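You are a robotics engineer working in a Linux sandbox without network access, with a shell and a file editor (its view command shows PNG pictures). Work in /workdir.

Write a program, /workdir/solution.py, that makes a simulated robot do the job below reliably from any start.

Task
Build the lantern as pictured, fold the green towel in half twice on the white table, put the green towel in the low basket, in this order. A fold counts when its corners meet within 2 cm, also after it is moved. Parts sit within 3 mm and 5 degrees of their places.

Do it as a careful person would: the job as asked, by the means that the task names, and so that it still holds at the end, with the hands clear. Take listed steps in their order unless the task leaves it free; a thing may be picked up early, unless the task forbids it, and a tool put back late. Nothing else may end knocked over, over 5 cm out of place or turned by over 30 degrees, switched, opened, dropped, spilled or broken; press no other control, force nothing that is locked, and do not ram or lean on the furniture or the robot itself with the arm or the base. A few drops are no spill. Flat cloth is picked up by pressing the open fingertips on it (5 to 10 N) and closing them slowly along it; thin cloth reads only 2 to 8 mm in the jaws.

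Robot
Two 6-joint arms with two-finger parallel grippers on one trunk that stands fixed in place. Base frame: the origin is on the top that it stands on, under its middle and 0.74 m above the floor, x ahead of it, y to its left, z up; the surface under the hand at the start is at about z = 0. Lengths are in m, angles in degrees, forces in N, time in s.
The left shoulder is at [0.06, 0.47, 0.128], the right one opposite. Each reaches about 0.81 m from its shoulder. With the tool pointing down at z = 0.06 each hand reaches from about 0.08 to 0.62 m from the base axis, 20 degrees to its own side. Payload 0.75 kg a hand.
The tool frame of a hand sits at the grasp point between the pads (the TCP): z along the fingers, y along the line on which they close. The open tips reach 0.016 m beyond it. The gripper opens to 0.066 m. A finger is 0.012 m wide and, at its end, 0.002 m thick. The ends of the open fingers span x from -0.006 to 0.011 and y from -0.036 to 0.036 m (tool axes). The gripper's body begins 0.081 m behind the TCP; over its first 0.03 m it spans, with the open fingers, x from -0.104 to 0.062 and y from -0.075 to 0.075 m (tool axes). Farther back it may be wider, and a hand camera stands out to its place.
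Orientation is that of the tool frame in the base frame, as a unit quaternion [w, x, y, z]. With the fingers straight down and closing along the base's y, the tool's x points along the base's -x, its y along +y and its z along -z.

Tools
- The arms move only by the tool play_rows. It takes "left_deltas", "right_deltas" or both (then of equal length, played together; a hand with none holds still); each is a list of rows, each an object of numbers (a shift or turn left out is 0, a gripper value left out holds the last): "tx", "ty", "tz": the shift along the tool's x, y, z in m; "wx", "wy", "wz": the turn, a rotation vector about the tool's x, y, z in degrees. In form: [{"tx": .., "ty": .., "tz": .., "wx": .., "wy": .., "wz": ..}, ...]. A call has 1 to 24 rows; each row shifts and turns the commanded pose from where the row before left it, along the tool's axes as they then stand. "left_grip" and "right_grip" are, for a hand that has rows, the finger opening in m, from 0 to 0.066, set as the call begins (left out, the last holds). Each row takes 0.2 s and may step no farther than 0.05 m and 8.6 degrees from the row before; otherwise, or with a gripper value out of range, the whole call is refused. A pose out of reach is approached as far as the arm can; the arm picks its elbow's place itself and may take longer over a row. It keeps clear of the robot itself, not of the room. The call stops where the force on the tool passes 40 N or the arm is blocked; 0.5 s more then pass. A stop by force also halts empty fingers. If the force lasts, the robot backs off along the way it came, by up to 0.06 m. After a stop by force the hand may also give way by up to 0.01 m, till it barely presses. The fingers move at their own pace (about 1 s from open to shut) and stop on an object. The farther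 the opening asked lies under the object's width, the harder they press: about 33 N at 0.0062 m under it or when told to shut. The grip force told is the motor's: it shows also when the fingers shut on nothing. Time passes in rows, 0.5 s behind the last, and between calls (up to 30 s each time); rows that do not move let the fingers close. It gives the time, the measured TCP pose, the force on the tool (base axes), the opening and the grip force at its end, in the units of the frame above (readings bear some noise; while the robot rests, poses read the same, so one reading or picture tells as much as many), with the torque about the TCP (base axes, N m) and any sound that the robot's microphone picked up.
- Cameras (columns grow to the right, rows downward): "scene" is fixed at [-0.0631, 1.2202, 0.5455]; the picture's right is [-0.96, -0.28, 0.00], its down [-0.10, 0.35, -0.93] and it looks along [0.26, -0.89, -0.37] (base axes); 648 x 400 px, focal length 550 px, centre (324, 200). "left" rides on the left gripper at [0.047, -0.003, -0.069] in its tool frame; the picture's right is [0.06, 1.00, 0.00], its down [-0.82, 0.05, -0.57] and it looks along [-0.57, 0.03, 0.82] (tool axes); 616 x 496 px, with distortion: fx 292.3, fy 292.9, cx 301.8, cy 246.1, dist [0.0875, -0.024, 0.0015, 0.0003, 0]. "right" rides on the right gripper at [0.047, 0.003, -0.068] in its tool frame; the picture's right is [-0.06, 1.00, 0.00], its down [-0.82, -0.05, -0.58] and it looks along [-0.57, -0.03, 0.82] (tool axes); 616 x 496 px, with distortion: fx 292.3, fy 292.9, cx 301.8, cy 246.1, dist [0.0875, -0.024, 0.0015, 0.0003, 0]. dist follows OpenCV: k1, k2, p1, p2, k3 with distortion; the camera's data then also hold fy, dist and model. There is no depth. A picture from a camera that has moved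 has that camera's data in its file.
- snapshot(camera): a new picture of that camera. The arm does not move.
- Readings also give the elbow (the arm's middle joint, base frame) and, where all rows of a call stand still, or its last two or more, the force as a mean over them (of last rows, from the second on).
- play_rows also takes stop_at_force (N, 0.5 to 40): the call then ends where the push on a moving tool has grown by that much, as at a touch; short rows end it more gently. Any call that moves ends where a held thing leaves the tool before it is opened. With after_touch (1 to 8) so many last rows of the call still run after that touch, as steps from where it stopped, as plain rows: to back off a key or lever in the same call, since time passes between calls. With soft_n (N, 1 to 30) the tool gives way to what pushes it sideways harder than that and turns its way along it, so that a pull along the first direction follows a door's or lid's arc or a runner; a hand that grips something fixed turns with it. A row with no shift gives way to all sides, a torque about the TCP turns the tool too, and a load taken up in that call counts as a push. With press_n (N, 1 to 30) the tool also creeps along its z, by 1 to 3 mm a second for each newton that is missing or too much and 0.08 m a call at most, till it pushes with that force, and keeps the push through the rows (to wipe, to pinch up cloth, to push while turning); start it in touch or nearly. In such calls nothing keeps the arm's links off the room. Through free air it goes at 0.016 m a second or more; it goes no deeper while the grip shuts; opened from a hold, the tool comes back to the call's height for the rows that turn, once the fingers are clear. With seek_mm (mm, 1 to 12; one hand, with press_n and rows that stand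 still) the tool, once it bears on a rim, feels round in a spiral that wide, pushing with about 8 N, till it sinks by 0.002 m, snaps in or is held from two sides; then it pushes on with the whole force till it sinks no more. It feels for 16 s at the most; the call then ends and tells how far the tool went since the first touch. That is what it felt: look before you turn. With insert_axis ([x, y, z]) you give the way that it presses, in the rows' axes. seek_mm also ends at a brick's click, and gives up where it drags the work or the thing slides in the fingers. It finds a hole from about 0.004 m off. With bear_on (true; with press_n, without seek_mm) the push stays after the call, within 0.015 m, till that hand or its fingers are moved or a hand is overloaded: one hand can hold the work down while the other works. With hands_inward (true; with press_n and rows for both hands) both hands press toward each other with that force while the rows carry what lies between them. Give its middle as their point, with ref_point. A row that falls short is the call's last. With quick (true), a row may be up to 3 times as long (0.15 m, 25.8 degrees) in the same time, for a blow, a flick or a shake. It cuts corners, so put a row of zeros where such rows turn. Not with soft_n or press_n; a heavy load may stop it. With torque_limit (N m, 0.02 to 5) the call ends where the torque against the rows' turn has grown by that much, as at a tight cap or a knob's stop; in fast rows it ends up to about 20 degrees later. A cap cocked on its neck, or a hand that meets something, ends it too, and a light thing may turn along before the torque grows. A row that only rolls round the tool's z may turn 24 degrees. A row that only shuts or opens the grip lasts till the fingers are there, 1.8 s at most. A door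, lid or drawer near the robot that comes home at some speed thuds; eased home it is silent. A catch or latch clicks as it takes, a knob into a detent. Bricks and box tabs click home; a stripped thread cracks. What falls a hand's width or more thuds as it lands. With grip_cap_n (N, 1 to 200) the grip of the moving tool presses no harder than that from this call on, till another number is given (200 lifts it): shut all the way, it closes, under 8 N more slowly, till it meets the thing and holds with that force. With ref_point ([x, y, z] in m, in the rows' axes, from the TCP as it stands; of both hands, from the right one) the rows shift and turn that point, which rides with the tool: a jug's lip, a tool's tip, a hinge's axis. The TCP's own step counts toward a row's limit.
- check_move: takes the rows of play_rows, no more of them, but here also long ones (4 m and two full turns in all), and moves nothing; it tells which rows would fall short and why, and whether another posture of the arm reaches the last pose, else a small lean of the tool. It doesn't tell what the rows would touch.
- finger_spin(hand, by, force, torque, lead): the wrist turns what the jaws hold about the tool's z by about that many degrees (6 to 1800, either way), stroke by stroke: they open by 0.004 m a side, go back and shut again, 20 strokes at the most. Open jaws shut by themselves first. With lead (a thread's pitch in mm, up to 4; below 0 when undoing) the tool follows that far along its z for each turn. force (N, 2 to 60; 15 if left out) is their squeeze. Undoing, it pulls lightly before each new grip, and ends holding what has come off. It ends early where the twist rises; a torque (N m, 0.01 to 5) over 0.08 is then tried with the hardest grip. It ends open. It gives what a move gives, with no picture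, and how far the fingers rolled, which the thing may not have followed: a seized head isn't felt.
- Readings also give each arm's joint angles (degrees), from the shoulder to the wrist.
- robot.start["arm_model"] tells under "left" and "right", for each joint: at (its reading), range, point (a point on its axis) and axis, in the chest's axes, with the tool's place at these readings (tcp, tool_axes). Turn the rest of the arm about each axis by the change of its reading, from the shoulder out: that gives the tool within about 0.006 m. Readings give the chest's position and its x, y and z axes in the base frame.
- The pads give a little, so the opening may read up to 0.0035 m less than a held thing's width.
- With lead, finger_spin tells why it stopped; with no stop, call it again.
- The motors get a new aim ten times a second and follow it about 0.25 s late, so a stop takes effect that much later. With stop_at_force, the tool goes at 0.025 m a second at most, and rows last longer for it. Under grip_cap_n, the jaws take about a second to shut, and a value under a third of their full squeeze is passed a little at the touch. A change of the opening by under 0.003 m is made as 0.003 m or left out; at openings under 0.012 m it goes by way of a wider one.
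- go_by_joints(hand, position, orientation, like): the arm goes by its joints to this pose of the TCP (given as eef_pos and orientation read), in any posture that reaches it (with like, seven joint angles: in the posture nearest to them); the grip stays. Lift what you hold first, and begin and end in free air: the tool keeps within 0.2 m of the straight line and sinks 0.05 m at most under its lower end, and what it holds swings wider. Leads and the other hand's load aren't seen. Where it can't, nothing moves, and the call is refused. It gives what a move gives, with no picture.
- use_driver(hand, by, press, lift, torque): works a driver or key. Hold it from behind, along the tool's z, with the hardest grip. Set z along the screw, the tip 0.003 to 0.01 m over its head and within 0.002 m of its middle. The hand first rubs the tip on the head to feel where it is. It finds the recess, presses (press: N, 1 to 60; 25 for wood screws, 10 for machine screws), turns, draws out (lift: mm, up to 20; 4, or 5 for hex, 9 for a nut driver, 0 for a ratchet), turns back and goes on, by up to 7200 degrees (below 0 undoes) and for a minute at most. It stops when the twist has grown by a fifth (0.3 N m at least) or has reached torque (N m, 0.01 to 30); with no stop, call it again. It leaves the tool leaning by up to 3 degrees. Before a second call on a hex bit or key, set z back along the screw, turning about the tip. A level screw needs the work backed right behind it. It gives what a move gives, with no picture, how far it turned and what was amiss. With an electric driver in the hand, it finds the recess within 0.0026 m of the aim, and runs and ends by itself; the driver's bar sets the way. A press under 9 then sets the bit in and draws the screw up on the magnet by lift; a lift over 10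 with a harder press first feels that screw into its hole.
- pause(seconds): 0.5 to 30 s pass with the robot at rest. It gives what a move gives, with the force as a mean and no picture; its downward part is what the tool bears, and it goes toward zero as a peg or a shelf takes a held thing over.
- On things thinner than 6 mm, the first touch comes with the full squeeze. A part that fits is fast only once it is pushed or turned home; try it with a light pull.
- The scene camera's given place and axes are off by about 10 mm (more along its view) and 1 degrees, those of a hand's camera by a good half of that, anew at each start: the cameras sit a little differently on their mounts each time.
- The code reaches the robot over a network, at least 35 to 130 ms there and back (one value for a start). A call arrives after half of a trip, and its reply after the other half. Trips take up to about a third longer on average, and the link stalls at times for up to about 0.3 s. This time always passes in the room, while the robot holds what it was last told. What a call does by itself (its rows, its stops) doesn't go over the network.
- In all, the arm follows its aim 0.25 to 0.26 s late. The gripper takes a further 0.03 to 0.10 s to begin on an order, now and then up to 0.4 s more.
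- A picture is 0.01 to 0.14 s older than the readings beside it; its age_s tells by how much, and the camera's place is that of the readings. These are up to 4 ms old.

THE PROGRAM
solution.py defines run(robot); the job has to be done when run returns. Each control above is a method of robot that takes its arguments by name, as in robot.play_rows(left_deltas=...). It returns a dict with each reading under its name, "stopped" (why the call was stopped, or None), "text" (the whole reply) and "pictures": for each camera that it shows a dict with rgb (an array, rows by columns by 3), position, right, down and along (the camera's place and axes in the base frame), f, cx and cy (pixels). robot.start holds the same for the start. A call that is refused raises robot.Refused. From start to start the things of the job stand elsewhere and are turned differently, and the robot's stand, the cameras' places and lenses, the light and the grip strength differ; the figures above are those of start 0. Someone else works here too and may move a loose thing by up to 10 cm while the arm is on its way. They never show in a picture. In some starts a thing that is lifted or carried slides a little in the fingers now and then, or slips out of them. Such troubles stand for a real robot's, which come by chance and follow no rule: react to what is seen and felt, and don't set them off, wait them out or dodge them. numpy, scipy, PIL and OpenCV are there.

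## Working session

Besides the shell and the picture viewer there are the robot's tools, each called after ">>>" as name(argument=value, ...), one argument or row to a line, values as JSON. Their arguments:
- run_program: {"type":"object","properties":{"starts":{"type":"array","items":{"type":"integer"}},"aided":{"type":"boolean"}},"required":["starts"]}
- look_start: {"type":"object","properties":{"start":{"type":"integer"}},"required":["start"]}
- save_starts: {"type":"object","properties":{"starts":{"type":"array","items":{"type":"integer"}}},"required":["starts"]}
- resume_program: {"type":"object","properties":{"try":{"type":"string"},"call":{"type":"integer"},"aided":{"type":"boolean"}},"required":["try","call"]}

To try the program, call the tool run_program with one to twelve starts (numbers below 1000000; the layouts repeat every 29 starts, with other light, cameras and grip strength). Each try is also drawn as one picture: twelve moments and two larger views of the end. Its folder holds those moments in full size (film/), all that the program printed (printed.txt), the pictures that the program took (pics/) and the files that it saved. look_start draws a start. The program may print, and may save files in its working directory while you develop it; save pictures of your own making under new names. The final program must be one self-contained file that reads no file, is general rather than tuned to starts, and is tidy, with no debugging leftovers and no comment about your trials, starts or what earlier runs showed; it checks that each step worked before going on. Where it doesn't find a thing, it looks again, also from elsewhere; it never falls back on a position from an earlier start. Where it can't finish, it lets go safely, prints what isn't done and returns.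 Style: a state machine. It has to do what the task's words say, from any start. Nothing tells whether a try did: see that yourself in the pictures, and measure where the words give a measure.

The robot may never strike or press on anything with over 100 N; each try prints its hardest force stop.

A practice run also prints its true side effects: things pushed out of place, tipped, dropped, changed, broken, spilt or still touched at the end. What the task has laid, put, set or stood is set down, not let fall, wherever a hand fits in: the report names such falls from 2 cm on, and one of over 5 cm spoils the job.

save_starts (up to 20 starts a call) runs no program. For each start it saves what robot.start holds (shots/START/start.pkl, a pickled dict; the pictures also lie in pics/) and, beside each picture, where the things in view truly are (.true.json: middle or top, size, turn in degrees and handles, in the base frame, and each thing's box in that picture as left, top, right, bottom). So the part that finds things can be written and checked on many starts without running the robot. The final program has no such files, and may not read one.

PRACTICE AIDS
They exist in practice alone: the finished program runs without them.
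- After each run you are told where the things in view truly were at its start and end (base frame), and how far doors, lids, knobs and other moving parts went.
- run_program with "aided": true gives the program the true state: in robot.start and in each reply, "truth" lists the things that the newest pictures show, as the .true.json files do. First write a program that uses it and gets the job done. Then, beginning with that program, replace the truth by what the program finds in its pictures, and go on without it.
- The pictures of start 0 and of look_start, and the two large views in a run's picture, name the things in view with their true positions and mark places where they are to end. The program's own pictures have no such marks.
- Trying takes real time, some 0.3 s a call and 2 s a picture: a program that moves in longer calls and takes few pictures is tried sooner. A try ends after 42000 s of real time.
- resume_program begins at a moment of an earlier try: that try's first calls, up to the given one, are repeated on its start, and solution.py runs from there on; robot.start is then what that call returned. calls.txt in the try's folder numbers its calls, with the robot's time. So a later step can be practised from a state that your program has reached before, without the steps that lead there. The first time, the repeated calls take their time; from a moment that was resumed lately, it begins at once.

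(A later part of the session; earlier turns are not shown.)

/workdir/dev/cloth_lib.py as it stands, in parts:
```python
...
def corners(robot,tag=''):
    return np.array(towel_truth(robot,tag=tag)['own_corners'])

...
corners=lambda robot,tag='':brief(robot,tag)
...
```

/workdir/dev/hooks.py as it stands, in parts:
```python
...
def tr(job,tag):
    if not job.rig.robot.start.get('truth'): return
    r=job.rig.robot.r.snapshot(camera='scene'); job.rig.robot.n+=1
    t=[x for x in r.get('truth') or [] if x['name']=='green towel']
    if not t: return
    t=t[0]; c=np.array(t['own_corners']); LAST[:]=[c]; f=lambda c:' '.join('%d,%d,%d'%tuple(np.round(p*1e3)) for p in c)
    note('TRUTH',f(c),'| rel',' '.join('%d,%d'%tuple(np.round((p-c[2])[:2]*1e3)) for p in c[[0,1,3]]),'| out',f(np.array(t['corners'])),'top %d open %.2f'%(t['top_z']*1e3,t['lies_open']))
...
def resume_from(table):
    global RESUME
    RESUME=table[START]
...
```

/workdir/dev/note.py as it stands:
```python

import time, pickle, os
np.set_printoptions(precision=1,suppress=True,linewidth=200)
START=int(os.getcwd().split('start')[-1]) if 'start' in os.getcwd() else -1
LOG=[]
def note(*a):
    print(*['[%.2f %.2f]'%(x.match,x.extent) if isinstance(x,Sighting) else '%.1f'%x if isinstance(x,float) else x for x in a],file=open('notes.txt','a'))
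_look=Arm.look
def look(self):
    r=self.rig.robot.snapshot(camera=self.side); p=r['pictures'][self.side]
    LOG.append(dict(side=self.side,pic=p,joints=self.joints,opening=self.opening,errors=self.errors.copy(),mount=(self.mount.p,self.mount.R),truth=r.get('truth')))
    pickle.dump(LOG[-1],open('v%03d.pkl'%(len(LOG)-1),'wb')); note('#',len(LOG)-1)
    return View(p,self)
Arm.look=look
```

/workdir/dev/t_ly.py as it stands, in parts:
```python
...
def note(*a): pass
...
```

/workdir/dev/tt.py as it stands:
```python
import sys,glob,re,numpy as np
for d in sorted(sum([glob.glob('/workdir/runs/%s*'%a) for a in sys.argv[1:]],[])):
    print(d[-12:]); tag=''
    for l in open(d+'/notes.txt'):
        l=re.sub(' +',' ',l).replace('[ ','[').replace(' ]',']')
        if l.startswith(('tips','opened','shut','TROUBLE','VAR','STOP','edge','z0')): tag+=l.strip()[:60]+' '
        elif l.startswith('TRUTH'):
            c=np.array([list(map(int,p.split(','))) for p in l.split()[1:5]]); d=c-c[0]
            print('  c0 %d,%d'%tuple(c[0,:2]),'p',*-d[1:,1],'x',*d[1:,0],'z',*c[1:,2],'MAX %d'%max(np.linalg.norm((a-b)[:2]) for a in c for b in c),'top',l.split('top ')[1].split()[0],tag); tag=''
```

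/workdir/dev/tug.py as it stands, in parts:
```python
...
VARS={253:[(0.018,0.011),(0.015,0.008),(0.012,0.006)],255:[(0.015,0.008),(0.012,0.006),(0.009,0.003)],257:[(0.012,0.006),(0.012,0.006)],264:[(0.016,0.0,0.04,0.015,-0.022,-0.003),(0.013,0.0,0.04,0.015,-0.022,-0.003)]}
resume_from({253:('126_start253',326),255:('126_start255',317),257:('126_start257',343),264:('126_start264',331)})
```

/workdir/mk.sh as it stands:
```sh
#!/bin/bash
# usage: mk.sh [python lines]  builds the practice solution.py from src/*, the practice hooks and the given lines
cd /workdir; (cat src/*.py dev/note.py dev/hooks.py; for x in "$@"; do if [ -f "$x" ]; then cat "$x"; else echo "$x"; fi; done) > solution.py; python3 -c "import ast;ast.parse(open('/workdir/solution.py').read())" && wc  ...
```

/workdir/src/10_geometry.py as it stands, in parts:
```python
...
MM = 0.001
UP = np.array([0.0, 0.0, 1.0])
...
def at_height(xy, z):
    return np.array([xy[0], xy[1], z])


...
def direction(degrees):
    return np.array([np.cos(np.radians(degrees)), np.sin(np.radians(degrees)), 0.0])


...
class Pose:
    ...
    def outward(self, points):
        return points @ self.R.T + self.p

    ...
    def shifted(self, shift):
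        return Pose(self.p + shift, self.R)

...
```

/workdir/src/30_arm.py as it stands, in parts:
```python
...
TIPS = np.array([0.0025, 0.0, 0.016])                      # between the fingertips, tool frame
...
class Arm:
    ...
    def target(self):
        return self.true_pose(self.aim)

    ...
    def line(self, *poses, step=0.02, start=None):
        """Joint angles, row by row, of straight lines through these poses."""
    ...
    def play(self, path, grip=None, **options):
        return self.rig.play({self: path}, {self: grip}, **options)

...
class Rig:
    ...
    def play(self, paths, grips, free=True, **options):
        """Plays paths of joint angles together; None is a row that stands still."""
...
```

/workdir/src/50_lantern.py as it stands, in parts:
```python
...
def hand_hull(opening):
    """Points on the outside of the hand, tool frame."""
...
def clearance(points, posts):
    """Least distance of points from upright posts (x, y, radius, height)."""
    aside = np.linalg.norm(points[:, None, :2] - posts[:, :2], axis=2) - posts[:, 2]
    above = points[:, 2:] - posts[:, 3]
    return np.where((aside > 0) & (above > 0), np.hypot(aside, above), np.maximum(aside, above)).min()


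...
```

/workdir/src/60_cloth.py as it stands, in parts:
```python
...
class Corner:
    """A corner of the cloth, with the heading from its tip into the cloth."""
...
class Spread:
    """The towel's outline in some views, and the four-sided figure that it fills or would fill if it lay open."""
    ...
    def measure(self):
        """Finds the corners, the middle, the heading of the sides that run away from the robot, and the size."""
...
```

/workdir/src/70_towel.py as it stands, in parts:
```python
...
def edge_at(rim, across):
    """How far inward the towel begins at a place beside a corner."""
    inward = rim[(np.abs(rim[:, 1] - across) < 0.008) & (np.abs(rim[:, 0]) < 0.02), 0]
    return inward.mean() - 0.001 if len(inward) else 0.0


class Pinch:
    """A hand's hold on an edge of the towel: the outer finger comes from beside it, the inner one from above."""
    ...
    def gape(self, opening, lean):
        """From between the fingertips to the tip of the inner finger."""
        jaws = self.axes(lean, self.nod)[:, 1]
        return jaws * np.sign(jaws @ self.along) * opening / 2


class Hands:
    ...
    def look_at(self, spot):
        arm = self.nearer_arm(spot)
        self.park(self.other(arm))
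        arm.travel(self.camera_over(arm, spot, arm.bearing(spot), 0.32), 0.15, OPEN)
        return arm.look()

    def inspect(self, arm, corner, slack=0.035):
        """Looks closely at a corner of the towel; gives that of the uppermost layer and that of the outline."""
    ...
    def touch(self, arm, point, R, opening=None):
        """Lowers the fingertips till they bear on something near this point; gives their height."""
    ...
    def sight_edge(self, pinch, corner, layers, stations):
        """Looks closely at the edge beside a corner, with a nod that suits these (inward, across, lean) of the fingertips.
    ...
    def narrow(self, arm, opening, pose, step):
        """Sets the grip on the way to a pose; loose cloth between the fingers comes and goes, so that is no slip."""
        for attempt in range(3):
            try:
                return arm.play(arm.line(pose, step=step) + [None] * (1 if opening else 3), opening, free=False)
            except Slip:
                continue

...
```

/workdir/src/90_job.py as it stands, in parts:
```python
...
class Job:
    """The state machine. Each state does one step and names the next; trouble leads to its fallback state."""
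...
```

```bash
cd /workdir && cat src/60_cloth.py
```

```text
# ---------------------------------------------------------------- finding the towel and the basket

LAYER = 0.005                              # what each layer of the towel adds to its height


def level(layers):
    """Height of the uppermost of so many layers."""
    return layers * LAYER - 0.002


def cloth_from_above(view, chart, z):
    """On a chart: how much each place looks like the towel, its brightness, and where the view shows it."""
    light, valid = view.from_above(chart, z)
    light = light * view.white / view.white[1] / view.arm.tint + 0.002
    green = np.log(light[..., 1] / light[..., 0]) + 0.5 * np.log(light[..., 1] / light[..., 2])
    return np.float32(np.clip((green - 0.15) / 0.25, 0, 1)), np.float32(np.log(light[..., 1] + 0.01)), np.float32(valid)


def slid(image, cells):
    """The image as it is so many cells farther on."""
    return cv2.warpAffine(image, np.float32([[1, 0, -cells[1]], [0, 1, -cells[0]]]), image.shape[::-1])


def line_mean(image, along, start, end):
    """The mean of an image along a line from each of its cells."""
    half = int(max(abs(start), abs(end))) + 1
    kernel = np.zeros((2 * half + 1, 2 * half + 1), np.float32)
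    np.add.at(kernel, tuple(np.int32(np.round(half + np.outer(along[:2], np.linspace(start, end, 200))))), 1 / 200)
    return cv2.filter2D(image, -1, kernel, borderType=cv2.BORDER_CONSTANT)


class Corner:
    """A corner of the cloth, with the heading from its tip into the cloth."""

    def __init__(self, tip, inward, score=0.0):
        self.tip, self.inward, self.score = np.array(tip, float), inward, score

    def inset(self, depth):
        return self.tip + direction(self.inward) * depth


def find_corner(view, guess, slack, uppermost=True, side_length=0.06):
    """The corner near a guess: that of the uppermost layer, whose edges cast thin shadows, or that of the outline."""
    step = MM if slack < 0.05 else 2 * MM
    chart = Chart(guess.tip - slack - side_length - 0.02, guess.tip + slack + side_length + 0.02, step)
    green, bright, valid = cloth_from_above(view, chart, guess.tip[2])
    scores, headings = [], []
    for side in (1, -1):
        angles, rays = guess.inward + side * 45 + np.arange(-24, 25, 3), []
        for angle in angles:
            along, out = direction(angle), direction(angle + side * 90) * MM / step
            greens, brights = (line_mean(image, along, -0.004 / step, 0.004 / step) for image in (green, bright))
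            inside, outside = slid(greens, -2.5 * out), slid(greens, 2.5 * out)
            edge = inside - outside
            if uppermost:
                shadow = slid(brights, 2 * out)
                depth = np.minimum(slid(brights, -2 * out), slid(brights, 11 * out) + 0.02) - shadow
                edge = 0.6 * edge + inside * outside * depth / (np.abs(depth) + 0.08)
            shown = np.float32(slid(valid, -6 * out) + slid(valid, 11 * out) > 1.99)
            total, count = (line_mean(np.float32(image), along, 0.003 / step, side_length / step) for image in (edge * shown, shown))
            rays.append(total / (count + 0.15) * 1.15 - 0.003 * abs(angle - angles.mean()))
        scores.append(np.max(rays, axis=0))
        headings.append(angles[np.argmax(rays, axis=0)])
    away = np.linalg.norm(chart.points(guess.tip[2]) - guess.tip, axis=2) / slack
    merit = np.where((away < 1) & (valid > 0), scores[0] + scores[1] + 0.5 * np.minimum(*scores) - 0.15 * away, -1)
    cell = np.unravel_index(merit.argmax(), merit.shape)
    score = min(scores[0][cell], scores[1][cell])
    note("corner", chart.place(cell) / MM, headings[0][cell], headings[1][cell], "%.2f %.2f" % (scores[0][cell], scores[1][cell]))
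    if merit[cell] < 0 or score < 0.38:
        return None
    return Corner(at_height(chart.place(cell), guess.tip[2]), (headings[0][cell] + headings[1][cell]) / 2, score)


class Spread:
    """The towel's outline in some views, and the four-sided figure that it fills or would fill if it lay open."""

    def __init__(self, views, z):
        self.chart = chart = Chart((0.0, -0.62), (0.72, 0.62), 0.002)
        seen, green = np.zeros((2, *chart.shape))
        for view in views:
            cloth, _, valid = cloth_from_above(view, chart, z)
            weight = valid * (view.camera.p[2] / np.sum((chart.points() - view.camera.p) ** 2, axis=2)) ** 2
            seen, green = seen + weight, green + weight * cloth
        mask = cv2.morphologyEx(np.uint8(green > 0.5 * seen), cv2.MORPH_OPEN, disc(2))
        count, labels, stats, _ = cv2.connectedComponentsWithStats(mask)
        areas = np.r_[0, stats[1:, cv2.CC_STAT_AREA]] * chart.step ** 2
        self.mask, self.area, self.z = np.uint8(labels == areas.argmax()), areas.max(), z
        cells = max(cv2.findContours(self.mask, cv2.RETR_EXTERNAL, cv2.CHAIN_APPROX_NONE)[0], key=len)[:, 0, ::-1]
        self.rim = chart.place(cells)
        self.unseen = self.rim[cv2.erode(np.uint8(seen > 0), disc(3))[tuple(cells.T)] == 0]

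    def measure(self):
        """Finds the corners, the middle, the heading of the sides that run away from the robot, and the size."""
        self.corners = self.four_sides(self.z)
        for corner in self.corners:
            outermost = self.rim[(self.rim @ direction(corner.inward)[:2]).argmin()]
            if self.flap(corner) is None and length(outermost - corner.tip[:2]) < 0.035:
                corner.tip = at_height(outermost, self.z) - direction(corner.inward) * 0.003
        a, b, c, d = (at_height(corner.tip, 0) for corner in self.corners)
        self.middle, self.turn = (a + b + c + d) / 4, heading(b + c - a - d + np.cross(c + d - a - b, UP))
        self.depth, self.width = length(b + c - a - d) / 2, length(c + d - a - b) / 2
        return self

    def leading_spot(self, way, margin):
        """The place on the towel that lies foremost when it slides this way, a margin inside its rim."""
        inside = cv2.distanceTransform(self.mask, cv2.DIST_L2, 5) * self.chart.step
        spots = self.middle + unit(way) * np.arange(0, 0.3, 0.005)[:, None]
        return spots[np.flatnonzero(np.r_[True, self.chart.lookup(inside, spots)[1:] >= margin]).max()]

    def four_sides(self, z):
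        """The corners in turn: near right, far right, far left, near left."""
        tangents = np.roll(self.rim, -6, 0) - np.roll(self.rim, 6, 0)
        facing = np.degrees(np.arctan2(tangents[:, 1], tangents[:, 0])) - 90
        turn = max(range(-44, 46), key=lambda t: np.exp(-(((facing - t + 45) % 90 - 45) / 8) ** 2).sum() * (1 - abs(t) / 200))
        sides = []
        for nominal in turn + np.array([180, 270, 0, 90]):
            lines = []
            for angle in nominal + np.arange(-18, 19):
                normal = direction(angle)[:2]
                offsets = self.rim[np.abs(wrapped(facing - angle)) < 25] @ normal
                support = (np.abs(offsets - offsets[:, None]) < 0.003).sum(1)
                lines += [(support.max(), angle, offsets[support == support.max()].mean())] if len(offsets) else []
            if not lines:
                raise Trouble("the towel's outline has no four sides")
            sides.append(max(lines)[1:])
        return [Corner(at_height(np.linalg.solve([direction(a)[:2], direction(b)[:2]], [s, t]), z), a + wrapped(b - a) / 2 + 180)
                for (a, s), (b, t) in zip(sides, sides[1:] + sides[:1])]

    def flap(self, corner):
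        """Where a corner should lie that has been turned over onto the towel; None if it lies out flat."""
        nearest = self.rim[np.linalg.norm(self.rim - corner.tip[:2], axis=1).argmin()]
        if length(nearest - corner.tip[:2]) < 0.025:
            return None
        crease = self.rim[np.linalg.norm(self.rim - nearest, axis=1) < 0.7 * length(nearest - corner.tip[:2])]
        normal = at_height(np.linalg.svd(crease - crease.mean(0), full_matrices=False)[2][1], 0)
        depth = (at_height(crease.mean(0), 0) - corner.tip) @ normal
        tip = corner.tip + normal * 2 * depth
        return Corner(at_height(tip, level(2)), 2 * heading(normal) + 180 - corner.inward)


class Basket:
    """The low wire basket: the middle of its floor and the heading of its long sides."""

    LENGTH, WIDTH, HEIGHT = 0.368, 0.188, 0.068    # of its rim
    FLOOR = 0.005

    def __init__(self, middle, turn):
        self.frame, self.middle, self.turn = Pose(middle, about_z(turn)), middle, turn

    def clearance(self, points):
        beyond = np.abs(self.frame.inward(points)) - [self.LENGTH / 2, self.WIDTH / 2, self.HEIGHT]
        return np.where(beyond.max(1) > 0, np.linalg.norm(np.maximum(beyond, 0), axis=1), beyond.max(1)).min()


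def find_basket(views, near, sides_needed, turns=np.arange(-90, 90, 1.5)):
    """The basket near a place, by the dark wire of its rim; None unless so many of its sides show."""
    chart = Chart(near - 0.42, near + 0.42, 0.003)
    wire, seen = np.zeros((2, *chart.shape), np.float32)
    for view in views:
        light, valid = view.from_above(chart, Basket.HEIGHT)
        bright = np.log(light[..., 1] + 0.02)
        valid = cv2.erode(np.uint8(valid & ~(cv2.morphologyEx(np.uint8(is_green(light)), cv2.MORPH_OPEN, disc(3)) > 0)), disc(2))
        wire += valid * np.clip(cv2.morphologyEx(bright, cv2.MORPH_BLACKHAT, disc(3)), 0, 1.2) * np.clip(1.5 - 5 * light[..., 1], 0, 1)
        seen += valid
    shown = np.float32(seen > 0)
    wire = blurred(wire / np.maximum(seen, 1), 0.6)
    best = (0.0, None, None)
    for turn in turns:
        sides = []
        for angle, long, apart in ((turn, Basket.LENGTH, Basket.WIDTH), (turn + 90, Basket.WIDTH, Basket.LENGTH)):
            half, out = (long / 2 - 0.015) / chart.step, direction(angle + 90) / chart.step
            total, count = (line_mean(image, direction(angle), -half, half) for image in (wire, shown))
            line = total / (count + 0.1)
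            sides += [slid(line, out * way * apart / 2) - 0.5 * slid(line, out * way * (apart / 2 + 0.009)) for way in (1, -1)]
        merit = np.mean(sides, axis=0) + np.sort(sides, axis=0)[-sides_needed]
        if merit.max() > best[0]:
            cell = np.unravel_index(merit.argmax(), merit.shape)
            best = (merit.max(), Basket(at_height(chart.place(cell), 0), turn), sorted(side[cell] for side in sides))
    note("basket", best[1] and best[1].middle / MM, best[1] and best[1].turn, np.array(best[2] or [0]) * 100)
    return best[1] if best[1] and best[2][-sides_needed] > 0.3 else None
```

```bash
cd /workdir && sed -i "s/257:('126_start257',343),264:('126_start264',331)/257:('126_start257',344),264:('126_start264',333)/" dev/tug.py && ls runs/126_start257/ck34* runs/126_start264/ck33* runs/126_start253/ck32* runs/126_start255/ck31* && ./mk.sh dev/tug.py
```

```text
runs/126_start253/ck326.pkl
runs/126_start255/ck317.pkl
runs/126_start257/ck344.pkl
runs/126_start257/ck349.pkl
runs/126_start264/ck333.pkl
2289 solution.py
```

>>> resume_program(
  try="126_start253",
  call=326,
  aided=true,
)

```text
start 253: the program ran to its end; ended at 603 s after 43 calls; force stops 0; side effects: none; picture: runs/132_start253/film.png
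truly, at the start (base frame, m): lantern foot middle [0.119, 0.318, 0.015], turned 5.0 degrees; lantern cup middle [0.241, 0.079, 0.007], turned 42.0 degrees; lantern tealight middle [0.21, 0.384, 0.009], turned 93.0 degrees; lantern glass middle [0.519, 0.24, 0.035], turned -7.0 degrees; lantern band middle [0.409, 0.28, 0.008], turned 72.0 degrees; lantern crown middle [0.259, 0.266, 0.013], turned -70.0 degrees; green towel middle [0.375, -0.123, 0.004], its own corners [[0.245, -0.359, 0.003], [0.384, -0.232, 0.008], [0.49, 0.121, 0.003], [0.406, -0.063, 0.008]], 81% lying open; white table top [0.35, -0.1, 0.0], turned -90.0 degrees; low basket top [0.399, -0.456, 0.004], turned -87.0 degrees; leaflet middle [0.628, -0.101, 0.133], turned -91.0 degrees; laundry powder box middle [0.7, 0.25, 0.118], turned -90.0 degrees; low basket middle [0.399, -0.456, 0.034], turned -87.0 degrees
truly, at the end (base frame, m): lantern foot middle [0.323, 0.405, 0.015], turned 60.0 degrees; lantern glass middle [0.323, 0.405, 0.059], turned 6.0 degrees; lantern band middle [0.323, 0.405, 0.032], turned 84.0 degrees; lantern crown middle [0.323, 0.405, 0.1], turned -39.0 degrees; green towel middle [0.256, -0.083, 0.012], its own corners [[0.183, -0.184, 0.003], [0.187, -0.197, 0.005], [0.193, -0.197, 0.014], [0.185, -0.187, 0.021]], 27% lying open; white table top [0.35, -0.1, 0.0], turned -90.0 degrees; low basket middle [0.399, -0.456, 0.034], turned -87.0 degrees; leaflet middle [0.637, -0.099, 0.133], turned -88.0 degrees
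```

>>> resume_program(
  try="126_start255",
  call=317,
  aided=true,
)

```text
start 255: the program ran to its end; ended at 599 s after 35 calls; force stops 0; side effects: none; picture: runs/133_start255/film.png
truly, at the start (base frame, m): lantern foot middle [0.112, 0.094, 0.015], turned -138.0 degrees; lantern cup middle [0.392, 0.319, 0.007], turned 46.0 degrees; lantern tealight middle [0.264, 0.349, 0.009], turned -99.0 degrees; lantern glass middle [0.342, 0.215, 0.035], turned -153.0 degrees; lantern band middle [0.484, 0.29, 0.008], turned -105.0 degrees; lantern crown middle [0.096, 0.332, 0.013], turned 93.0 degrees; green towel middle [0.379, -0.098, 0.004], its own corners [[0.244, -0.331, 0.003], [0.386, -0.207, 0.008], [0.499, 0.143, 0.003], [0.411, -0.039, 0.008]], 81% lying open; white table top [0.35, -0.1, 0.0], turned -90.0 degrees; low basket top [0.374, -0.463, 0.004], turned -92.0 degrees; leaflet middle [0.652, -0.12, 0.133], turned -86.0 degrees; laundry powder box middle [0.7, 0.25, 0.118], turned -90.0 degrees; low basket middle [0.374, -0.463, 0.034], turned -92.0 degrees
truly, at the end (base frame, m): lantern foot middle [0.334, 0.431, 0.015], turned -42.0 degrees; lantern cup middle [0.335, 0.431, 0.031], turned 63.0 degrees; lantern tealight middle [0.335, 0.43, 0.037], turned -77.0 degrees; lantern glass middle [0.334, 0.432, 0.059], turned -174.0 degrees; lantern band middle [0.333, 0.433, 0.032], turned -90.0 degrees; lantern crown middle [0.335, 0.432, 0.1], turned 162.0 degrees; green towel middle [0.25, -0.062, 0.013], its own corners [[0.179, -0.163, 0.003], [0.184, -0.176, 0.005], [0.185, -0.176, 0.014], [0.172, -0.161, 0.02]], 27% lying open; white table top [0.35, -0.1, 0.0], turned -90.0 degrees; low basket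 top [0.374, -0.463, 0.004], turned -92.0 degrees; low basket middle [0.374, -0.463, 0.034], turned -92.0 degrees; leaflet middle [0.652, -0.12, 0.133], turned -86.0 degrees
```

>>> resume_program(
  try="126_start257",
  call=344,
  aided=true,
)

```text
start 257: the program ran to its end; ended at 615 s after 28 calls; force stops 0; side effects: none; picture: runs/134_start257/film.png
truly, at the start (base frame, m): lantern foot middle [0.134, 0.111, 0.015], turned 167.0 degrees; lantern cup middle [0.119, 0.276, 0.007], turned 29.0 degrees; lantern tealight middle [0.248, 0.256, 0.009], turned -6.0 degrees; lantern glass middle [0.459, 0.257, 0.035], turned -156.0 degrees; lantern band middle [0.44, 0.422, 0.008], turned 60.0 degrees; lantern crown middle [0.312, 0.145, 0.013], turned -166.0 degrees; green towel middle [0.36, -0.116, 0.004], its own corners [[0.228, -0.35, 0.003], [0.368, -0.225, 0.008], [0.476, 0.127, 0.003], [0.391, -0.057, 0.008]], 81% lying open; white table top [0.35, -0.1, 0.0], turned -90.0 degrees; low basket top [0.382, -0.455, 0.004], turned -92.0 degrees; leaflet middle [0.637, -0.079, 0.133], turned -87.0 degrees; laundry powder box middle [0.7, 0.25, 0.118], turned -90.0 degrees; low basket middle [0.382, -0.455, 0.034], turned -92.0 degrees; parts bin middle [0.65, 0.46, 0.063], turned -90.0 degrees
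truly, at the end (base frame, m): lantern foot middle [0.318, 0.412, 0.015], turned -126.0 degrees; lantern glass middle [0.318, 0.411, 0.059], turned -140.0 degrees; lantern band middle [0.318, 0.41, 0.032], turned 82.0 degrees; lantern crown middle [0.318, 0.411, 0.1], turned -126.0 degrees; green towel middle [0.254, -0.076, 0.012], its own corners [[0.185, -0.179, 0.003], [0.19, -0.192, 0.005], [0.196, -0.194, 0.015], [0.201, -0.182, 0.031]], 27% lying open; low basket middle [0.382, -0.455, 0.034], turned -92.0 degrees; leaflet middle [0.637, -0.079, 0.133], turned -87.0 degrees
```

>>> resume_program(
  try="126_start264",
  call=333,
  aided=true,
)

```text
start 264: the program ran to its end; ended at 595 s after 26 calls; force stops 0; side effects: none; picture: runs/135_start264/film.png
truly, at the start (base frame, m): lantern foot middle [0.16, 0.188, 0.015], turned -140.0 degrees; lantern cup middle [0.196, 0.399, 0.007], turned -122.0 degrees; lantern tealight middle [0.301, 0.423, 0.009], turned 57.0 degrees; lantern glass middle [0.573, 0.171, 0.035], turned -159.0 degrees; lantern band middle [0.435, 0.295, 0.008], turned 22.0 degrees; lantern crown middle [0.373, 0.164, 0.013], turned -96.0 degrees; green towel middle [0.371, -0.112, 0.004], its own corners [[0.238, -0.346, 0.003], [0.378, -0.221, 0.008], [0.489, 0.13, 0.003], [0.402, -0.053, 0.008]], 81% lying open; white table top [0.35, -0.1, 0.0], turned -90.0 degrees; low basket top [0.398, -0.463, 0.004], turned -91.0 degrees; leaflet middle [0.647, -0.104, 0.133], turned -94.0 degrees; low basket middle [0.398, -0.463, 0.034], turned -91.0 degrees; laundry powder box middle [0.7, 0.25, 0.118], turned -90.0 degrees
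truly, at the end (base frame, m): lantern foot middle [0.406, 0.419, 0.015], turned -78.0 degrees; lantern tealight middle [0.405, 0.419, 0.037], turned 61.0 degrees; lantern glass middle [0.407, 0.42, 0.059], turned -128.0 degrees; lantern band middle [0.407, 0.42, 0.032], turned 41.0 degrees; lantern crown middle [0.407, 0.42, 0.1], turned -59.0 degrees; green towel middle [0.251, -0.084, 0.011], its own corners [[0.186, -0.191, 0.003], [0.184, -0.202, 0.011], [0.196, -0.202, 0.017], [0.196, -0.188, 0.026]], 27% lying open; white table top [0.35, -0.1, 0.0], turned -90.0 degrees; low basket middle [0.398, -0.463, 0.034], turned -91.0 degrees; leaflet middle [0.647, -0.104, 0.133], turned -94.0 degrees
```

```bash
cd /workdir && python3 dev/tt.py 132 133 134 135
```

```text
132_start253
  c0 183,-181 p 12 12 -4 x 1 10 1 z 7 14 20 MAX 18 top 37 
  c0 183,-179 p 12 13 -2 x 2 10 3 z 3 7 21 MAX 16 top 37 VAR 18.0 11.0 30.0 13.0 -22.0 6.0 edge [206. -194.2 0.] z0 0.2 tips [-0.6 1.2 0.2] [0.5 0.2 3.6] shut 16.8 [1.9 1. 2.4] 
  c0 182,-181 p 12 13 -1 x 3 10 2 z 6 14 21 MAX 16 top 37 
  c0 183,-179 p 10 11 4 x 1 9 3 z 2 5 23 MAX 14 top 36 VAR 15.0 8.0 30.0 13.0 -22.0 6.0 edge [206. -193.5 0.] tips [0. 1.5 0.5] [0.5 0.9 5.3] shut 16.2 [1.3 1.6 4.2] 
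  c0 182,-182 p 12 12 2 x 3 10 2 z 6 14 21 MAX 15 top 36 
  c0 183,-182 p 9 9 2 x 2 9 4 z 2 5 20 MAX 12 top 35 VAR 12.0 6.0 30.0 13.0 -22.0 6.0 edge [207. -194.2 0.] tips [1.1 0.9 1.4] [0.7 -0.5 6.7] shut 17.0 [-1.3 -2.1 5.7] 
  c0 183,-184 p 13 13 3 x 4 10 2 z 5 14 21 MAX 16 top 35 
133_start255
  c0 177,-158 p 13 12 -7 x 6 7 -2 z 5 15 20 MAX 21 top 49 
  c0 178,-158 p 12 11 -4 x 5 7 -1 z 2 5 22 MAX 17 top 46 VAR 15.0 8.0 30.0 13.0 -22.0 6.0 edge [200. -172. 0.] z0 1.1 tips [0.5 0.7 0.7] [0.5 -0.6 4.4] shut 17.2 [0.3 -1.7 3.8] 
  c0 178,-159 p 14 12 -4 x 5 6 -4 z 4 15 20 MAX 20 top 46 
  c0 178,-160 p 12 12 -2 x 5 7 -3 z 2 5 20 MAX 17 top 45 VAR 12.0 6.0 30.0 13.0 -22.0 6.0 edge [202. -172.5 0.] tips [0.3 1.1 1.5] [1.6 -0.1 7.] shut 17.0 [0.7 0.2 5.7] 
  c0 178,-161 p 13 13 -2 x 5 6 -5 z 4 14 20 MAX 18 top 45 
  c0 179,-161 p 10 9 1 x 5 6 -2 z 2 5 22 MAX 11 top 44 VAR 9.0 3.0 30.0 13.0 -22.0 6.0 edge [205. -175. 0.] tips [1.1 2.4 3.] [-1.1 -0.2 9.7] STOPPED 349 stopped in row 2 (right hand): the held thing le shut 16.2 [-1.1 -2. 5.2] 
  c0 179,-163 p 13 13 -2 x 5 6 -7 z 5 14 20 MAX 19 top 44 
134_start257
  c0 185,-175 p 12 15 -4 x 5 11 18 z 4 18 27 MAX 20 top 51 
  c0 186,-175 p 10 14 1 x 3 10 18 z 2 3 17 MAX 18 top 50 VAR 12.0 6.0 30.0 13.0 -22.0 6.0 edge [211. -189.8 0.] z0 -0.0 tips [-0.2 1.2 1.9] [-0.1 1.2 5.5] shut 16.8 [-1.4 -1.7 5.6] 
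  c0 186,-178 p 11 14 -1 x 4 11 17 z 5 15 28 MAX 17 top 50 
  c0 185,-177 p 12 16 1 x 5 11 16 z 2 4 22 MAX 19 top 47 VAR 12.0 6.0 30.0 13.0 -22.0 6.0 edge [211. -191. 0.] tips [-0.2 0.6 2.3] [1.3 0.9 5.7] shut 16.2 [1.4 1.4 5.1] 
  c0 185,-179 p 13 15 3 x 5 11 16 z 5 15 31 MAX 18 top 47 
135_start264
  c0 184,-177 p 9 11 -5 x -1 9 11 z 11 19 26 MAX 18 top 42 
  c0 186,-181 p 9 9 -3 x 0 11 12 z 14 19 19 MAX 16 top 42 VAR 16.0 0.0 40.0 15.0 -22.0 -3.0 edge [201. -188.8 0.] z0 0.8 tips [0.9 0.5 1.6] [-2.2 -4.7 10.9] shut 25.0 [1. -0.4 2.7] 
  c0 185,-184 p 10 11 -2 x -1 11 12 z 12 20 27 MAX 17 top 41 
  c0 185,-187 p 8 5 -4 x 1 11 11 z 18 24 23 MAX 15 top 41 VAR 13.0 0.0 40.0 15.0 -22.0 -3.0 edge [203. -193. 0.] tips [-0.2 1.5 1.1] [0.3 -2.2 9.9] shut 25.5 [1.7 0.5 4.8] 
  c0 186,-191 p 11 11 -3 x -2 10 10 z 11 16 27 MAX 18 top 41 
```

```bash
cd /workdir && cat dev/f2stat.py | head -40; python3 dev/f2stat.py 126; ls runs | tail -80 | cut -c1-3 | uniq -c | tr '\n' ' '
```

```text
import sys,glob,re,numpy as np
# per second fold: grip width, excess of the inner layers, shift of the upper half; and the effect of slides and carries
def tru(l): return np.array([list(map(int,p.split(','))) for p in l.split()[1:5]])
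def ms(c,basket=False):
    d=(c-c[0])[:,:2]; d=np.c_[d[:,0],-d[:,1]] if basket else d[:,::-1]
    L=d[:,0]; return 'e01 %d e32 %d s %.1f lat %d %d %d'%(-L[1],L[3]-L[2],(L[2]+L[3]-L[1])/2,*d[1:,1])
for d in sorted(sum([glob.glob('/workdir/runs/%s*'%a) for a in sys.argv[1:]],[])):
    st=''; last=None; info=''; two=False; o=[]
    L=open(d+'/notes.txt').read().split('\n')
    for i,l in enumerate(L):
        l=re.sub(' +',' ',l).replace('[ ','[').replace(' ]',']')
        if l.startswith('=='):
            if last is not None:
                if st=='fold_twice' and np.ptp(last[:,1])<80: two=True; o.append('F2 %s %s'%(info,ms(last)))
                elif st=='slide_towel' and two: o.append('   slide %s %s'%(info,ms(last)))
                elif st=='lay_in_basket': o.append('   basket %s'%ms(last,True))
            st=l.split()[1]; last=None; info=''
        elif l.startswith('TRUTH'): last=tru(l)
        elif l.startswith('shut'): info+=' w'+l.split()[1]
        elif l.startswith('slid'): info+=str(re.findall(r'\[.*?\]',l)[1])
    if o: print(d.split('/')[-1][:3],d[-3:],' |'.join(o))
126 253 F2  w7.7 e01 12 e32 16 s 2.0 lat 1 10 1 |   slide [10.5 33.1 0.] e01 12 e32 16 s 2.0 lat 2 11 1 |   basket e01 9 e32 17 s 9.0 lat 4 16 2
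126 254 F2  w7.4 e01 12 e32 4 s -7.0 lat 8 3 5 |   slide [15. 21.1 0.] e01 12 e32 5 s -6.5 lat 8 4 6 |   basket e01 11 e32 6 s -3.5 lat 11 14 8
126 255 F2  w6.7 e01 13 e32 19 s 4.0 lat 6 7 -2 |   basket e01 7 e32 20 s 7.5 lat 2 8 -4
126 256 F2  w7.3 e01 11 e32 17 s -16.0 lat 2 4 3 |   slide [11. 36.1 0.] e01 11 e32 18 s -16.5 lat 1 4 2 |   basket e01 7 e32 19 s -9.0 lat 2 7 -1
126 257 F2  w6.4 e01 12 e32 19 s 0.5 lat 5 11 18 |   slide [10.9 24.2 0.] e01 12 e32 19 s 0.5 lat 4 10 17 |   basket e01 9 e32 19 s 8.0 lat 4 12 15
126 259 F2  w7.1 e01 9 e32 15 s -2.0 lat -3 6 1 |   slide [11.4 30.4 0.] e01 9 e32 14 s -1.5 lat -2 7 1 |   basket e01 8 e32 15 s -2.5 lat -3 10 2
126 260 F2  w7.4 e01 13 e32 2 s -4.5 lat 15 0 4 |   slide [14. 23.1 0.] e01 13 e32 2 s -4.5 lat 16 1 5 |   basket e01 9 e32 2 s -4.5 lat 12 1 3
126 261 F2  w7.0 e01 14 e32 12 s 3.0 lat 7 -2 1 |   basket e01 7 e32 13 s 9.0 lat 4 -6 -6
126 262 F2  w6.7 e01 14 e32 11 s -5.5 lat 5 5 1 |   slide [10. 26.1 0.] e01 14 e32 11 s -5.5 lat 6 5 1 |   basket e01 5 e32 6 s -15.5 lat 0 4 -2
126 264 F2  w6.5 e01 9 e32 16 s 1.5 lat -1 9 11 |   slide [19. 23.1 0.] e01 8 e32 17 s 1.5 lat -2 9 11 |   basket e01 17 e32 19 s 4.0 lat 3 12 12
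126 265 F2  w6.5 e01 10 e32 10 s 1.0 lat 5 8 8 |   slide [35.5 -8.9 0.] e01 16 e32 5 s -7.5 lat 24 19 16 |   basket e01 16 e32 2 s -9.0 lat 4 0 0
      3 102       1 103       1 104       1 105      12 106       1 107       1 108       1 109       1 110       1 111       1 112       1 113       1 114      12 115       1 116       1 117       1 118       1 119      12 120       1 121       1 122       1 123       1 124       1 125      12 126       1 127       1 128       1 129       1 130       1 131       1 132       1 133       1 134       1 135 
```

```bash
cd /workdir && for d in runs/126_start2*; do echo $d $(grep -h '== check_basket' $d/notes.txt); done; sed -n 1,249p src/30_arm.py
```

```text
runs/126_start253 == check_basket call 386 real 1071
runs/126_start254 == check_basket call 464 real 1175
runs/126_start255 == check_basket call 354 real 1044
runs/126_start256 == check_basket call 375 real 1153
runs/126_start257 == check_basket call 404 real 1122
runs/126_start259 == check_basket call 393 real 1081
runs/126_start260 == check_basket call 455 real 1232
runs/126_start261 == check_basket call 401 real 1083
runs/126_start262 == check_basket call 418 real 1119
runs/126_start263
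runs/126_start264 == check_basket call 394 real 1131
runs/126_start265 == check_basket call 545 real 1516

# ---------------------------------------------------------------- arms

UPPER_ARM, FOREARM, HAND = np.array([0.05955, 0.0, 0.3]), 0.3, 0.1998
JOINT_LIMITS = np.array([[-172, -100, 22, -100, 12, -170], [172, 67, 174, 100, 122, 170]])
ELBOW_LIMIT = -0.575                                       # there may be a wall on the right
FRICTION = np.array([0.17, 0.17, 0.4, 0.2, 0.22, 0.15])    # how far each joint trails its command, degrees
SHOULDER_FRICTION, SHOULDER_SAG = 1.1, 2.45                # more of it, and sag, for each metre of reach
STILL = dict.fromkeys(("tx", "ty", "tz", "wx", "wy", "wz"), 0.0)
OPEN = 0.066
TIPS = np.array([0.0025, 0.0, 0.016])                      # between the fingertips, tool frame


def tips_at(point, R):
    return Pose(point - R @ TIPS, R)


class Arm:
    """One arm: its kinematics, its calibration and its moves. Poses are true poses unless named otherwise."""

    def __init__(self, rig, side):
        self.rig, self.side = rig, side
        start = rig.robot.start
        self.shoulder = np.add(start["arm_model"][side]["point"][1], start["chest position"])
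        self.errors = np.zeros(12)         # joint offsets; shift and turn of the hand on the wrist (mm, degrees)
        self.tint = np.ones(3)             # the white table as this hand's camera shows it
        self.read(start)
        picture = start["pictures"][side]
        axes = Rotation.from_matrix(np.c_[picture["right"], picture["down"], picture["along"]]).as_matrix()
        self.mount = self.read_pose.inverse() * Pose(picture["position"], axes)
        self.restart()

    def read(self, reply):
        w, x, y, z = reply[self.side + "_orientation"]
        self.read_pose = Pose(reply[self.side + "_eef_pos"], Rotation.from_quat([x, y, z, w]).as_matrix())
        self.joints = self.solve(self.read_pose, stretch=True)
        self.opening = reply[self.side + "_gripper_width"]
        self.force = np.array(reply[self.side + "_ft_force"])

    def chain(self, joints):
        upper = about_z(joints[0]) @ about_y(joints[1])
        fore = upper @ about_y(joints[2])
        R = fore @ about_z(joints[3]) @ about_y(joints[4]) @ about_z(joints[5])
        return Pose(self.shoulder + upper @ UPPER_ARM + fore[:, 2] * FOREARM + R[:, 2] * HAND, R)

    def solve(self, pose, stretch=False):
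        """Joint angles, elbow up, for a pose as the arm reads it; None beyond its reach."""
        wrist = pose.p - pose.R[:, 2] * HAND - self.shoulder
        upper, skew = length(UPPER_ARM), np.arctan2(UPPER_ARM[0], UPPER_ARM[2])
        cosine = (wrist @ wrist - upper ** 2 - FOREARM ** 2) / (2 * upper * FOREARM)
        if abs(cosine) > 1 and not stretch:
            return None
        bend = np.arccos(np.clip(cosine, -1, 1))
        lift = (np.arctan2(length(wrist[:2]), wrist[2]) - skew
                - np.arctan2(FOREARM * np.sin(bend), upper + FOREARM * np.cos(bend)))
        waist, lift, elbow = heading(wrist), np.degrees(lift), np.degrees(bend + skew)
        M = (about_z(waist) @ about_y(lift + elbow)).T @ pose.R
        return np.array([waist, lift, elbow, heading(M[:, 2]), np.degrees(np.arccos(np.clip(M[2, 2], -1, 1))),
                         heading([-M[2, 0], M[2, 1]])])

    def true_pose(self, joints, errors=None):
        errors = self.errors if errors is None else errors
        return self.chain(joints + errors[:6]) * Pose.of(errors[6:])

    def joints_for(self, pose, margin=0.0):
        """The readings at which the hand truly has this pose; None where it cannot."""
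        joints = self.solve(pose * Pose.of(self.errors[6:]).inverse())
        if joints is None:
            return None
        joints = joints - self.errors[:6]
        elbow = self.shoulder + about_z(joints[0]) @ about_y(joints[1]) @ UPPER_ARM
        free = (JOINT_LIMITS[0] + margin < joints).all() and (joints < JOINT_LIMITS[1] - margin).all() and elbow[1] > ELBOW_LIMIT
        return joints if free else None

    def reaches(self, *poses):
        return all(self.joints_for(pose) is not None for pose in poses)

    @property
    def pose(self):
        return self.true_pose(self.joints)

    @property
    def tips(self):
        return self.pose.outward(TIPS)

    @property
    def target(self):
        return self.true_pose(self.aim)

    def bearing(self, point):
        return heading(np.asarray(point)[:2] - self.shoulder[:2])

    def needs(self, pose):
        joints = self.joints_for(pose)
        if joints is None:
            raise Trouble(f"the {self.side} hand cannot reach {pose.p.round(3)}")
        return joints

    def swing(self, pose, pace=1.0, start=None):
        """Joint angles, row by row, of an arc about the shoulder to this pose."""
        start, goal = self.aim if start is None else start, self.needs(pose)
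        first, last = (self.chain(np.r_[0, q[1:]]).p - self.shoulder for q in (start, goal))
        travel = length(last - first) + np.radians(abs(goal[0] - start[0])) * max(first[0], last[0])
        turn = np.abs(goal - start)
        spin = abs(goal[0] - start[0] - goal[5] + start[5]) + turn[3] + abs((goal - start)[[1, 2, 4]].sum())
        count = int(max(travel / 0.04, spin / 7.5, turn.max() / 12) / pace) + 1
        path = []
        for share in np.linspace(0, 1, count + 1)[1:-1]:
            joints = start + (goal - start) * share
            place = self.shoulder + about_z(joints[0]) @ (first + (last - first) * share)
            path.append(self.solve(Pose(place, self.chain(joints).R), stretch=True))
        return path + [goal]

    def line(self, *poses, step=0.02, start=None):
        """Joint angles, row by row, of straight lines through these poses."""
        start, path = start or self.target, []
        for pose in poses:
            count = int(max(length(pose.p - start.p) / step, length(turn_of(start.R.T @ pose.R)) / 7.5)) + 1
            path += [self.needs(start.toward(pose, (i + 1) / count)) for i in range(count)]
            start = pose
        return path

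    def rows_to(self, joints):
        """Rows to these joint angles; the command leads each joint by its friction."""
        reach = length((self.chain(joints).p - self.shoulder)[:2])
        friction = FRICTION + np.eye(6)[1] * SHOULDER_FRICTION * reach
        self.lead = np.clip(self.lead + 8 * (joints - self.aim), -friction, friction)
        self.aim = joints
        start, goal = self.command, self.chain(joints + self.lead - np.eye(6)[1] * SHOULDER_SAG * (reach - 0.24))
        whole = start.inverse() * goal
        count = int(max(length(whole.p) / 0.049, length(turn_of(whole.R)) / 8.5)) + 1
        rows = []
        for i in range(count):
            pose = start.toward(goal, (i + 1) / count)
            step = self.command.inverse() * pose
            shift, turn = step.p.round(4), turn_of(step.R).round(2)       # as finely as the robot takes them
            rows.append(dict(zip(STILL, map(float, np.r_[shift, turn]))))
            self.command = self.command * Pose(shift, turned(turn))
        return rows

    def restart(self):
        """After a stop the robot's command starts afresh from where the hand is."""
        self.command, self.aim, self.lead, self.trust = self.read_pose, self.joints, np.zeros(6), 1.0

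    def follow_press(self):
        """A call with a set push moves the command along the fingers, to somewhat beyond the touch."""
        along = self.read_pose.R[:, 2]
        self.command = self.command.shifted(along * ((self.read_pose.p - self.chain(self.aim).p) @ along + 0.01))
        self.aim, self.trust = self.joints, 1.0

    def learn(self):
        """A hand that has come to rest off its aim in free air tells where the command really is."""
        aim = self.chain(self.aim)
        self.command = aim.toward(self.read_pose, self.trust) * aim.inverse() * self.command
        self.trust = max(0.5, self.trust * 0.7)

    def play(self, path, grip=None, **options):
        return self.rig.play({self: path}, {self: grip}, **options)

    def go(self, pose, grip=None, pace=1.0):
        return self.play(self.swing(pose, pace), grip)

    def move(self, *poses, step=0.02, **options):
        return self.play(self.line(*poses, step=step), **options)

    def hold_still(self, rows, grip=None, **options):
        return self.play([None] * rows, grip, free=False, **options)

    def above(self, pose, height):
        """The pose with the fingertips raised to this height, drawn in where the reach ends."""
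        lifted = pose.shifted(UP * max(0.0, height - pose.outward(TIPS)[2]))
        for inward in np.arange(0, 0.2, 0.01) if lifted.p[2] > pose.p[2] else []:
            drawn_in = lifted.shifted(-direction(self.bearing(pose.p)) * inward)
            if self.reaches(drawn_in) and self.needs(drawn_in)[2] > 32:
                return drawn_in
        return pose

    def rise(self, height):
        """Rows that bring the fingertips up to this height."""
        start = self.target
        top = self.above(start, height)
        return self.line(top, step=0.03) if top.p[2] > start.p[2] + 0.005 else []

    def travel(self, pose, height, grip=None):
        """Goes to a pose with the fingertips at least this high on the way."""
        above = self.above(pose, height)
        path = self.rise(height)
        path += self.swing(above, start=path[-1] if path else None)
        if above.p[2] > pose.p[2]:
            path += self.line(pose, step=0.025, start=above)
        return self.play(path, grip)

    def ease_down(self, pose, drop):
        """Rows that come straight down onto a pose; each joint ends from the same side every time."""
        top, start = pose.shifted(UP * drop), self.target
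        path = self.line(start.shifted(UP * max(0.0, top.p[2] - start.p[2])), top, step=0.008)
        side = np.where(self.needs(pose) - path[-1] < -0.02, -1, 1)
        return path + [path[-1] - side * [0.3, 0, 0, 0.5, 0, 0], path[-1], path[-1]] + self.line(pose, step=0.002, start=top)

    def look(self):
        return View(self.rig.robot.snapshot(camera=self.side)["pictures"][self.side], self)

    def get_to_know_camera(self, views):
        self.mount = find_mount(views, self.mount)
        self.tint = np.median([view.white / view.white[1] for view in views], axis=0)

    def viewpoint(self, place, spot, twist=0.0):
        """The hand at `place` with `spot` in the part of the picture that the fingers leave free."""
        sight = spot - place - UP * 0.06
        lean = np.degrees(np.arctan2(length(sight[:2]) + 0.04, -sight[2])) - 24
        return Pose(place, turned(unit(sight) * twist) @ hand_axes(heading(sight), lean))


class Rig:
    """Both arms and the calls that move them."""

    def __init__(self, robot):
        self.robot = robot
        self.left, self.right = Arm(self, "left"), Arm(self, "right")

    def play(self, paths, grips, free=True, **options):
        """Plays paths of joint angles together; None is a row that stands still."""
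        todo = {arm: list(path) for arm, path in paths.items()}
        while any(todo.values()):
            rows = {arm: [] for arm in todo}
            while any(todo.values()) and max(map(len, rows.values())) < 21:
                for arm, path in todo.items():
                    joints = path.pop(0) if path else None
                    rows[arm] += [STILL] if joints is None else arm.rows_to(joints)
                for some in rows.values():
                    some += [STILL] * (max(map(len, rows.values())) - len(some))
            call = {arm.side + "_deltas": some for arm, some in rows.items()}
            call.update({arm.side + "_grip": float(np.clip(grip, 0, OPEN)) for arm, grip in grips.items() if grip is not None})
            reply = self.robot.play_rows(**call, **options)
            self.left.read(reply)
            self.right.read(reply)
            cut_short = reply["stopped"] or any("out of reach" in key for key in reply)
            for arm in todo:
                if cut_short:
                    arm.restart()
                elif "press_n" in options:
                    arm.follow_press()
                elif free and not any(todo.values()):
                    arm.learn()
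            if reply["stopped"] and "stop_at_force" not in options:
                raise (Slip if "left the tool" in reply["stopped"] else Trouble)(reply["stopped"].split(";")[0])
            if cut_short:
                break
        return reply
```

```bash
cd /workdir && cat > dev/tugb.py <<'EOF'
# the tug in the basket
def tug(job,corner,o,d,pin,lean,follow):
    T=job.towel; H=T.hands; arm=T.right; aside=-0.022
    note('VAR',o/MM,d/MM,pin/MM,lean,follow)
    p=Pinch(arm,corner.inward+45,-90,aside,0,o)
    frame,rim=H.sight_edge(p,corner,4,[(0.01,aside,lean)])
    edge=frame.outward(np.array([edge_at(rim,aside),aside,0])); 
    tip=edge+p.along*pin
    def pose(z,opening,shift=0.0): return p.pose(at_height(tip,z)+p.gape(opening,lean)+p.along*shift,lean)
    note('edge',edge/MM,'clear',H.basket.clearance(pose(0.01,o).outward(hand_hull(o)))/MM)
    q=pose(0.016,o)
    arm.play(arm.line(q.shifted(UP*0.03)),o)
    z=H.touch(arm,q.outward(TIPS),q.R,o); z0=(arm.target.outward(TIPS)-p.gape(o,lean))[2]
    note('tips',z0/MM,arm.force)
    H.narrow(arm,o-d,pose(z0,o-d,(1-follow)*d/2),0.007)
    note('shut',arm.opening/MM); tr(job,'')
    H.narrow(arm,o-d,arm.target.shifted(UP*0.04),0.005)
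    tr(job,'')
    return Corner(frame.p,corner.inward)
def _go(job):
    T=job.towel; H=T.hands; b=H.basket
    sp=Spread([H.look_at(b.middle + direction(b.turn) * end) for end in (-0.1, 0.04)], 0.02).measure()
    c=sp.corners[3]; tr(job,''); note('VARc',c.tip/MM,c.inward,sp.turn)
    c=Corner(at_height(c.tip,0.023),sp.turn-45)
    for v in VARS[START]:
        H.inspect(T.right,c); c=tug(job,c,*v); c.tip[2]=0.023
    H.inspect(T.right,c)
Job.check_basket=_go
A=(0.03,0.013,0.006,17,1); B=(0.04,0.02,0.006,13,1)
VARS={253:[A,A],255:[B,B],257:[B,B],264:[A,A],261:[A,A],256:[B],262:[A]}
resume_from({s:('126_start%d'%s,c) for s,c in {253:386,254:464,255:354,256:375,257:404,259:393,260:455,261:401,262:418,264:394}.items()})
EOF
./mk.sh dev/tugb.py
cat > dev/tb.py <<'EOF'
import sys,glob,re,numpy as np
for d in sorted(sum([glob.glob('/workdir/runs/%s*'%a) for a in sys.argv[1:]],[])):
    print(d[-12:]); tag=''
    for l in open(d+'/notes.txt'):
        l=re.sub(' +',' ',l).replace('[ ','[').replace(' ]',']')
        if l.startswith(('tips','opened','shut','TROUBLE','VAR','STOP','edge','z0','short')): tag+=l.strip()[:60]+' '
        elif l.startswith('TRUTH'):
            c=np.array([list(map(int,p.split(','))) for p in l.split()[1:5]]); d=c-c[0]
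            print('  c0 %d,%d'%tuple(c[0,:2]),'p',*-d[1:,0],'y',*d[1:,1],'z',*c[:,2],'MAX %d'%max(np.linalg.norm((a-b)[:2]) for a in c for b in c),'top',l.split('top ')[1].split()[0],tag); tag=''
    if tag: print('  ',tag)
EOF
```

```text
2294 solution.py
```

>>> resume_program(
  try="126_start253",
  call=386,
  aided=true,
)

```text
start 253: the program ran to its end; ended at 683 s after 45 calls; force stops 0; side effects: none; picture: runs/136_start253/film.png
truly, at the start (base frame, m): lantern foot middle [0.119, 0.318, 0.015], turned 5.0 degrees; lantern cup middle [0.241, 0.079, 0.007], turned 42.0 degrees; lantern tealight middle [0.21, 0.384, 0.009], turned 93.0 degrees; lantern glass middle [0.519, 0.24, 0.035], turned -7.0 degrees; lantern band middle [0.409, 0.28, 0.008], turned 72.0 degrees; lantern crown middle [0.259, 0.266, 0.013], turned -70.0 degrees; green towel middle [0.375, -0.123, 0.004], its own corners [[0.245, -0.359, 0.003], [0.384, -0.232, 0.008], [0.49, 0.121, 0.003], [0.406, -0.063, 0.008]], 81% lying open; white table top [0.35, -0.1, 0.0], turned -90.0 degrees; low basket top [0.399, -0.456, 0.004], turned -87.0 degrees; leaflet middle [0.628, -0.101, 0.133], turned -91.0 degrees; laundry powder box middle [0.7, 0.25, 0.118], turned -90.0 degrees; low basket middle [0.399, -0.456, 0.034], turned -87.0 degrees
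truly, at the end (base frame, m): lantern foot middle [0.323, 0.405, 0.015], turned 60.0 degrees; lantern glass middle [0.323, 0.405, 0.059], turned 6.0 degrees; lantern band middle [0.323, 0.405, 0.032], turned 84.0 degrees; lantern crown middle [0.323, 0.405, 0.1], turned -39.0 degrees; green towel middle [0.368, -0.45, 0.015], its own corners [[0.254, -0.393, 0.007], [0.246, -0.4, 0.009], [0.25, -0.409, 0.018], [0.256, -0.397, 0.026]], 27% lying open; white table top [0.35, -0.1, 0.0], turned -90.0 degrees; low basket top [0.399, -0.456, 0.004], turned -87.0 degrees; low basket middle [0.399, -0.456, 0.034], turned -87.0 degrees; parts bin middle [0.395, -0.66, 0.063], turned -90.0 degrees
```

>>> resume_program(
  try="126_start255",
  call=354,
  aided=true,
)

```text
start 255: the program ran to its end; ended at 670 s after 42 calls; force stops 0; side effects: none; picture: runs/137_start255/film.png
truly, at the start (base frame, m): lantern foot middle [0.112, 0.094, 0.015], turned -138.0 degrees; lantern cup middle [0.392, 0.319, 0.007], turned 46.0 degrees; lantern tealight middle [0.264, 0.349, 0.009], turned -99.0 degrees; lantern glass middle [0.342, 0.215, 0.035], turned -153.0 degrees; lantern band middle [0.484, 0.29, 0.008], turned -105.0 degrees; lantern crown middle [0.096, 0.332, 0.013], turned 93.0 degrees; green towel middle [0.379, -0.098, 0.004], its own corners [[0.244, -0.331, 0.003], [0.386, -0.207, 0.008], [0.499, 0.143, 0.003], [0.411, -0.039, 0.008]], 81% lying open; white table top [0.35, -0.1, 0.0], turned -90.0 degrees; low basket top [0.374, -0.463, 0.004], turned -92.0 degrees; leaflet middle [0.652, -0.12, 0.133], turned -86.0 degrees; laundry powder box middle [0.7, 0.25, 0.118], turned -90.0 degrees; low basket middle [0.374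, -0.463, 0.034], turned -92.0 degrees
truly, at the end (base frame, m): lantern foot middle [0.334, 0.431, 0.015], turned -42.0 degrees; lantern glass middle [0.334, 0.432, 0.059], turned -174.0 degrees; lantern band middle [0.333, 0.433, 0.032], turned -90.0 degrees; lantern crown middle [0.335, 0.432, 0.1], turned 162.0 degrees; green towel middle [0.349, -0.449, 0.016], its own corners [[0.242, -0.383, 0.007], [0.232, -0.386, 0.011], [0.232, -0.391, 0.018], [0.246, -0.379, 0.025]], 26% lying open; white table top [0.35, -0.1, 0.0], turned -90.0 degrees; low basket top [0.374, -0.463, 0.004], turned -92.0 degrees; low basket middle [0.374, -0.463, 0.034], turned -92.0 degrees; parts bin middle [0.395, -0.66, 0.063], turned -90.0 degrees
```

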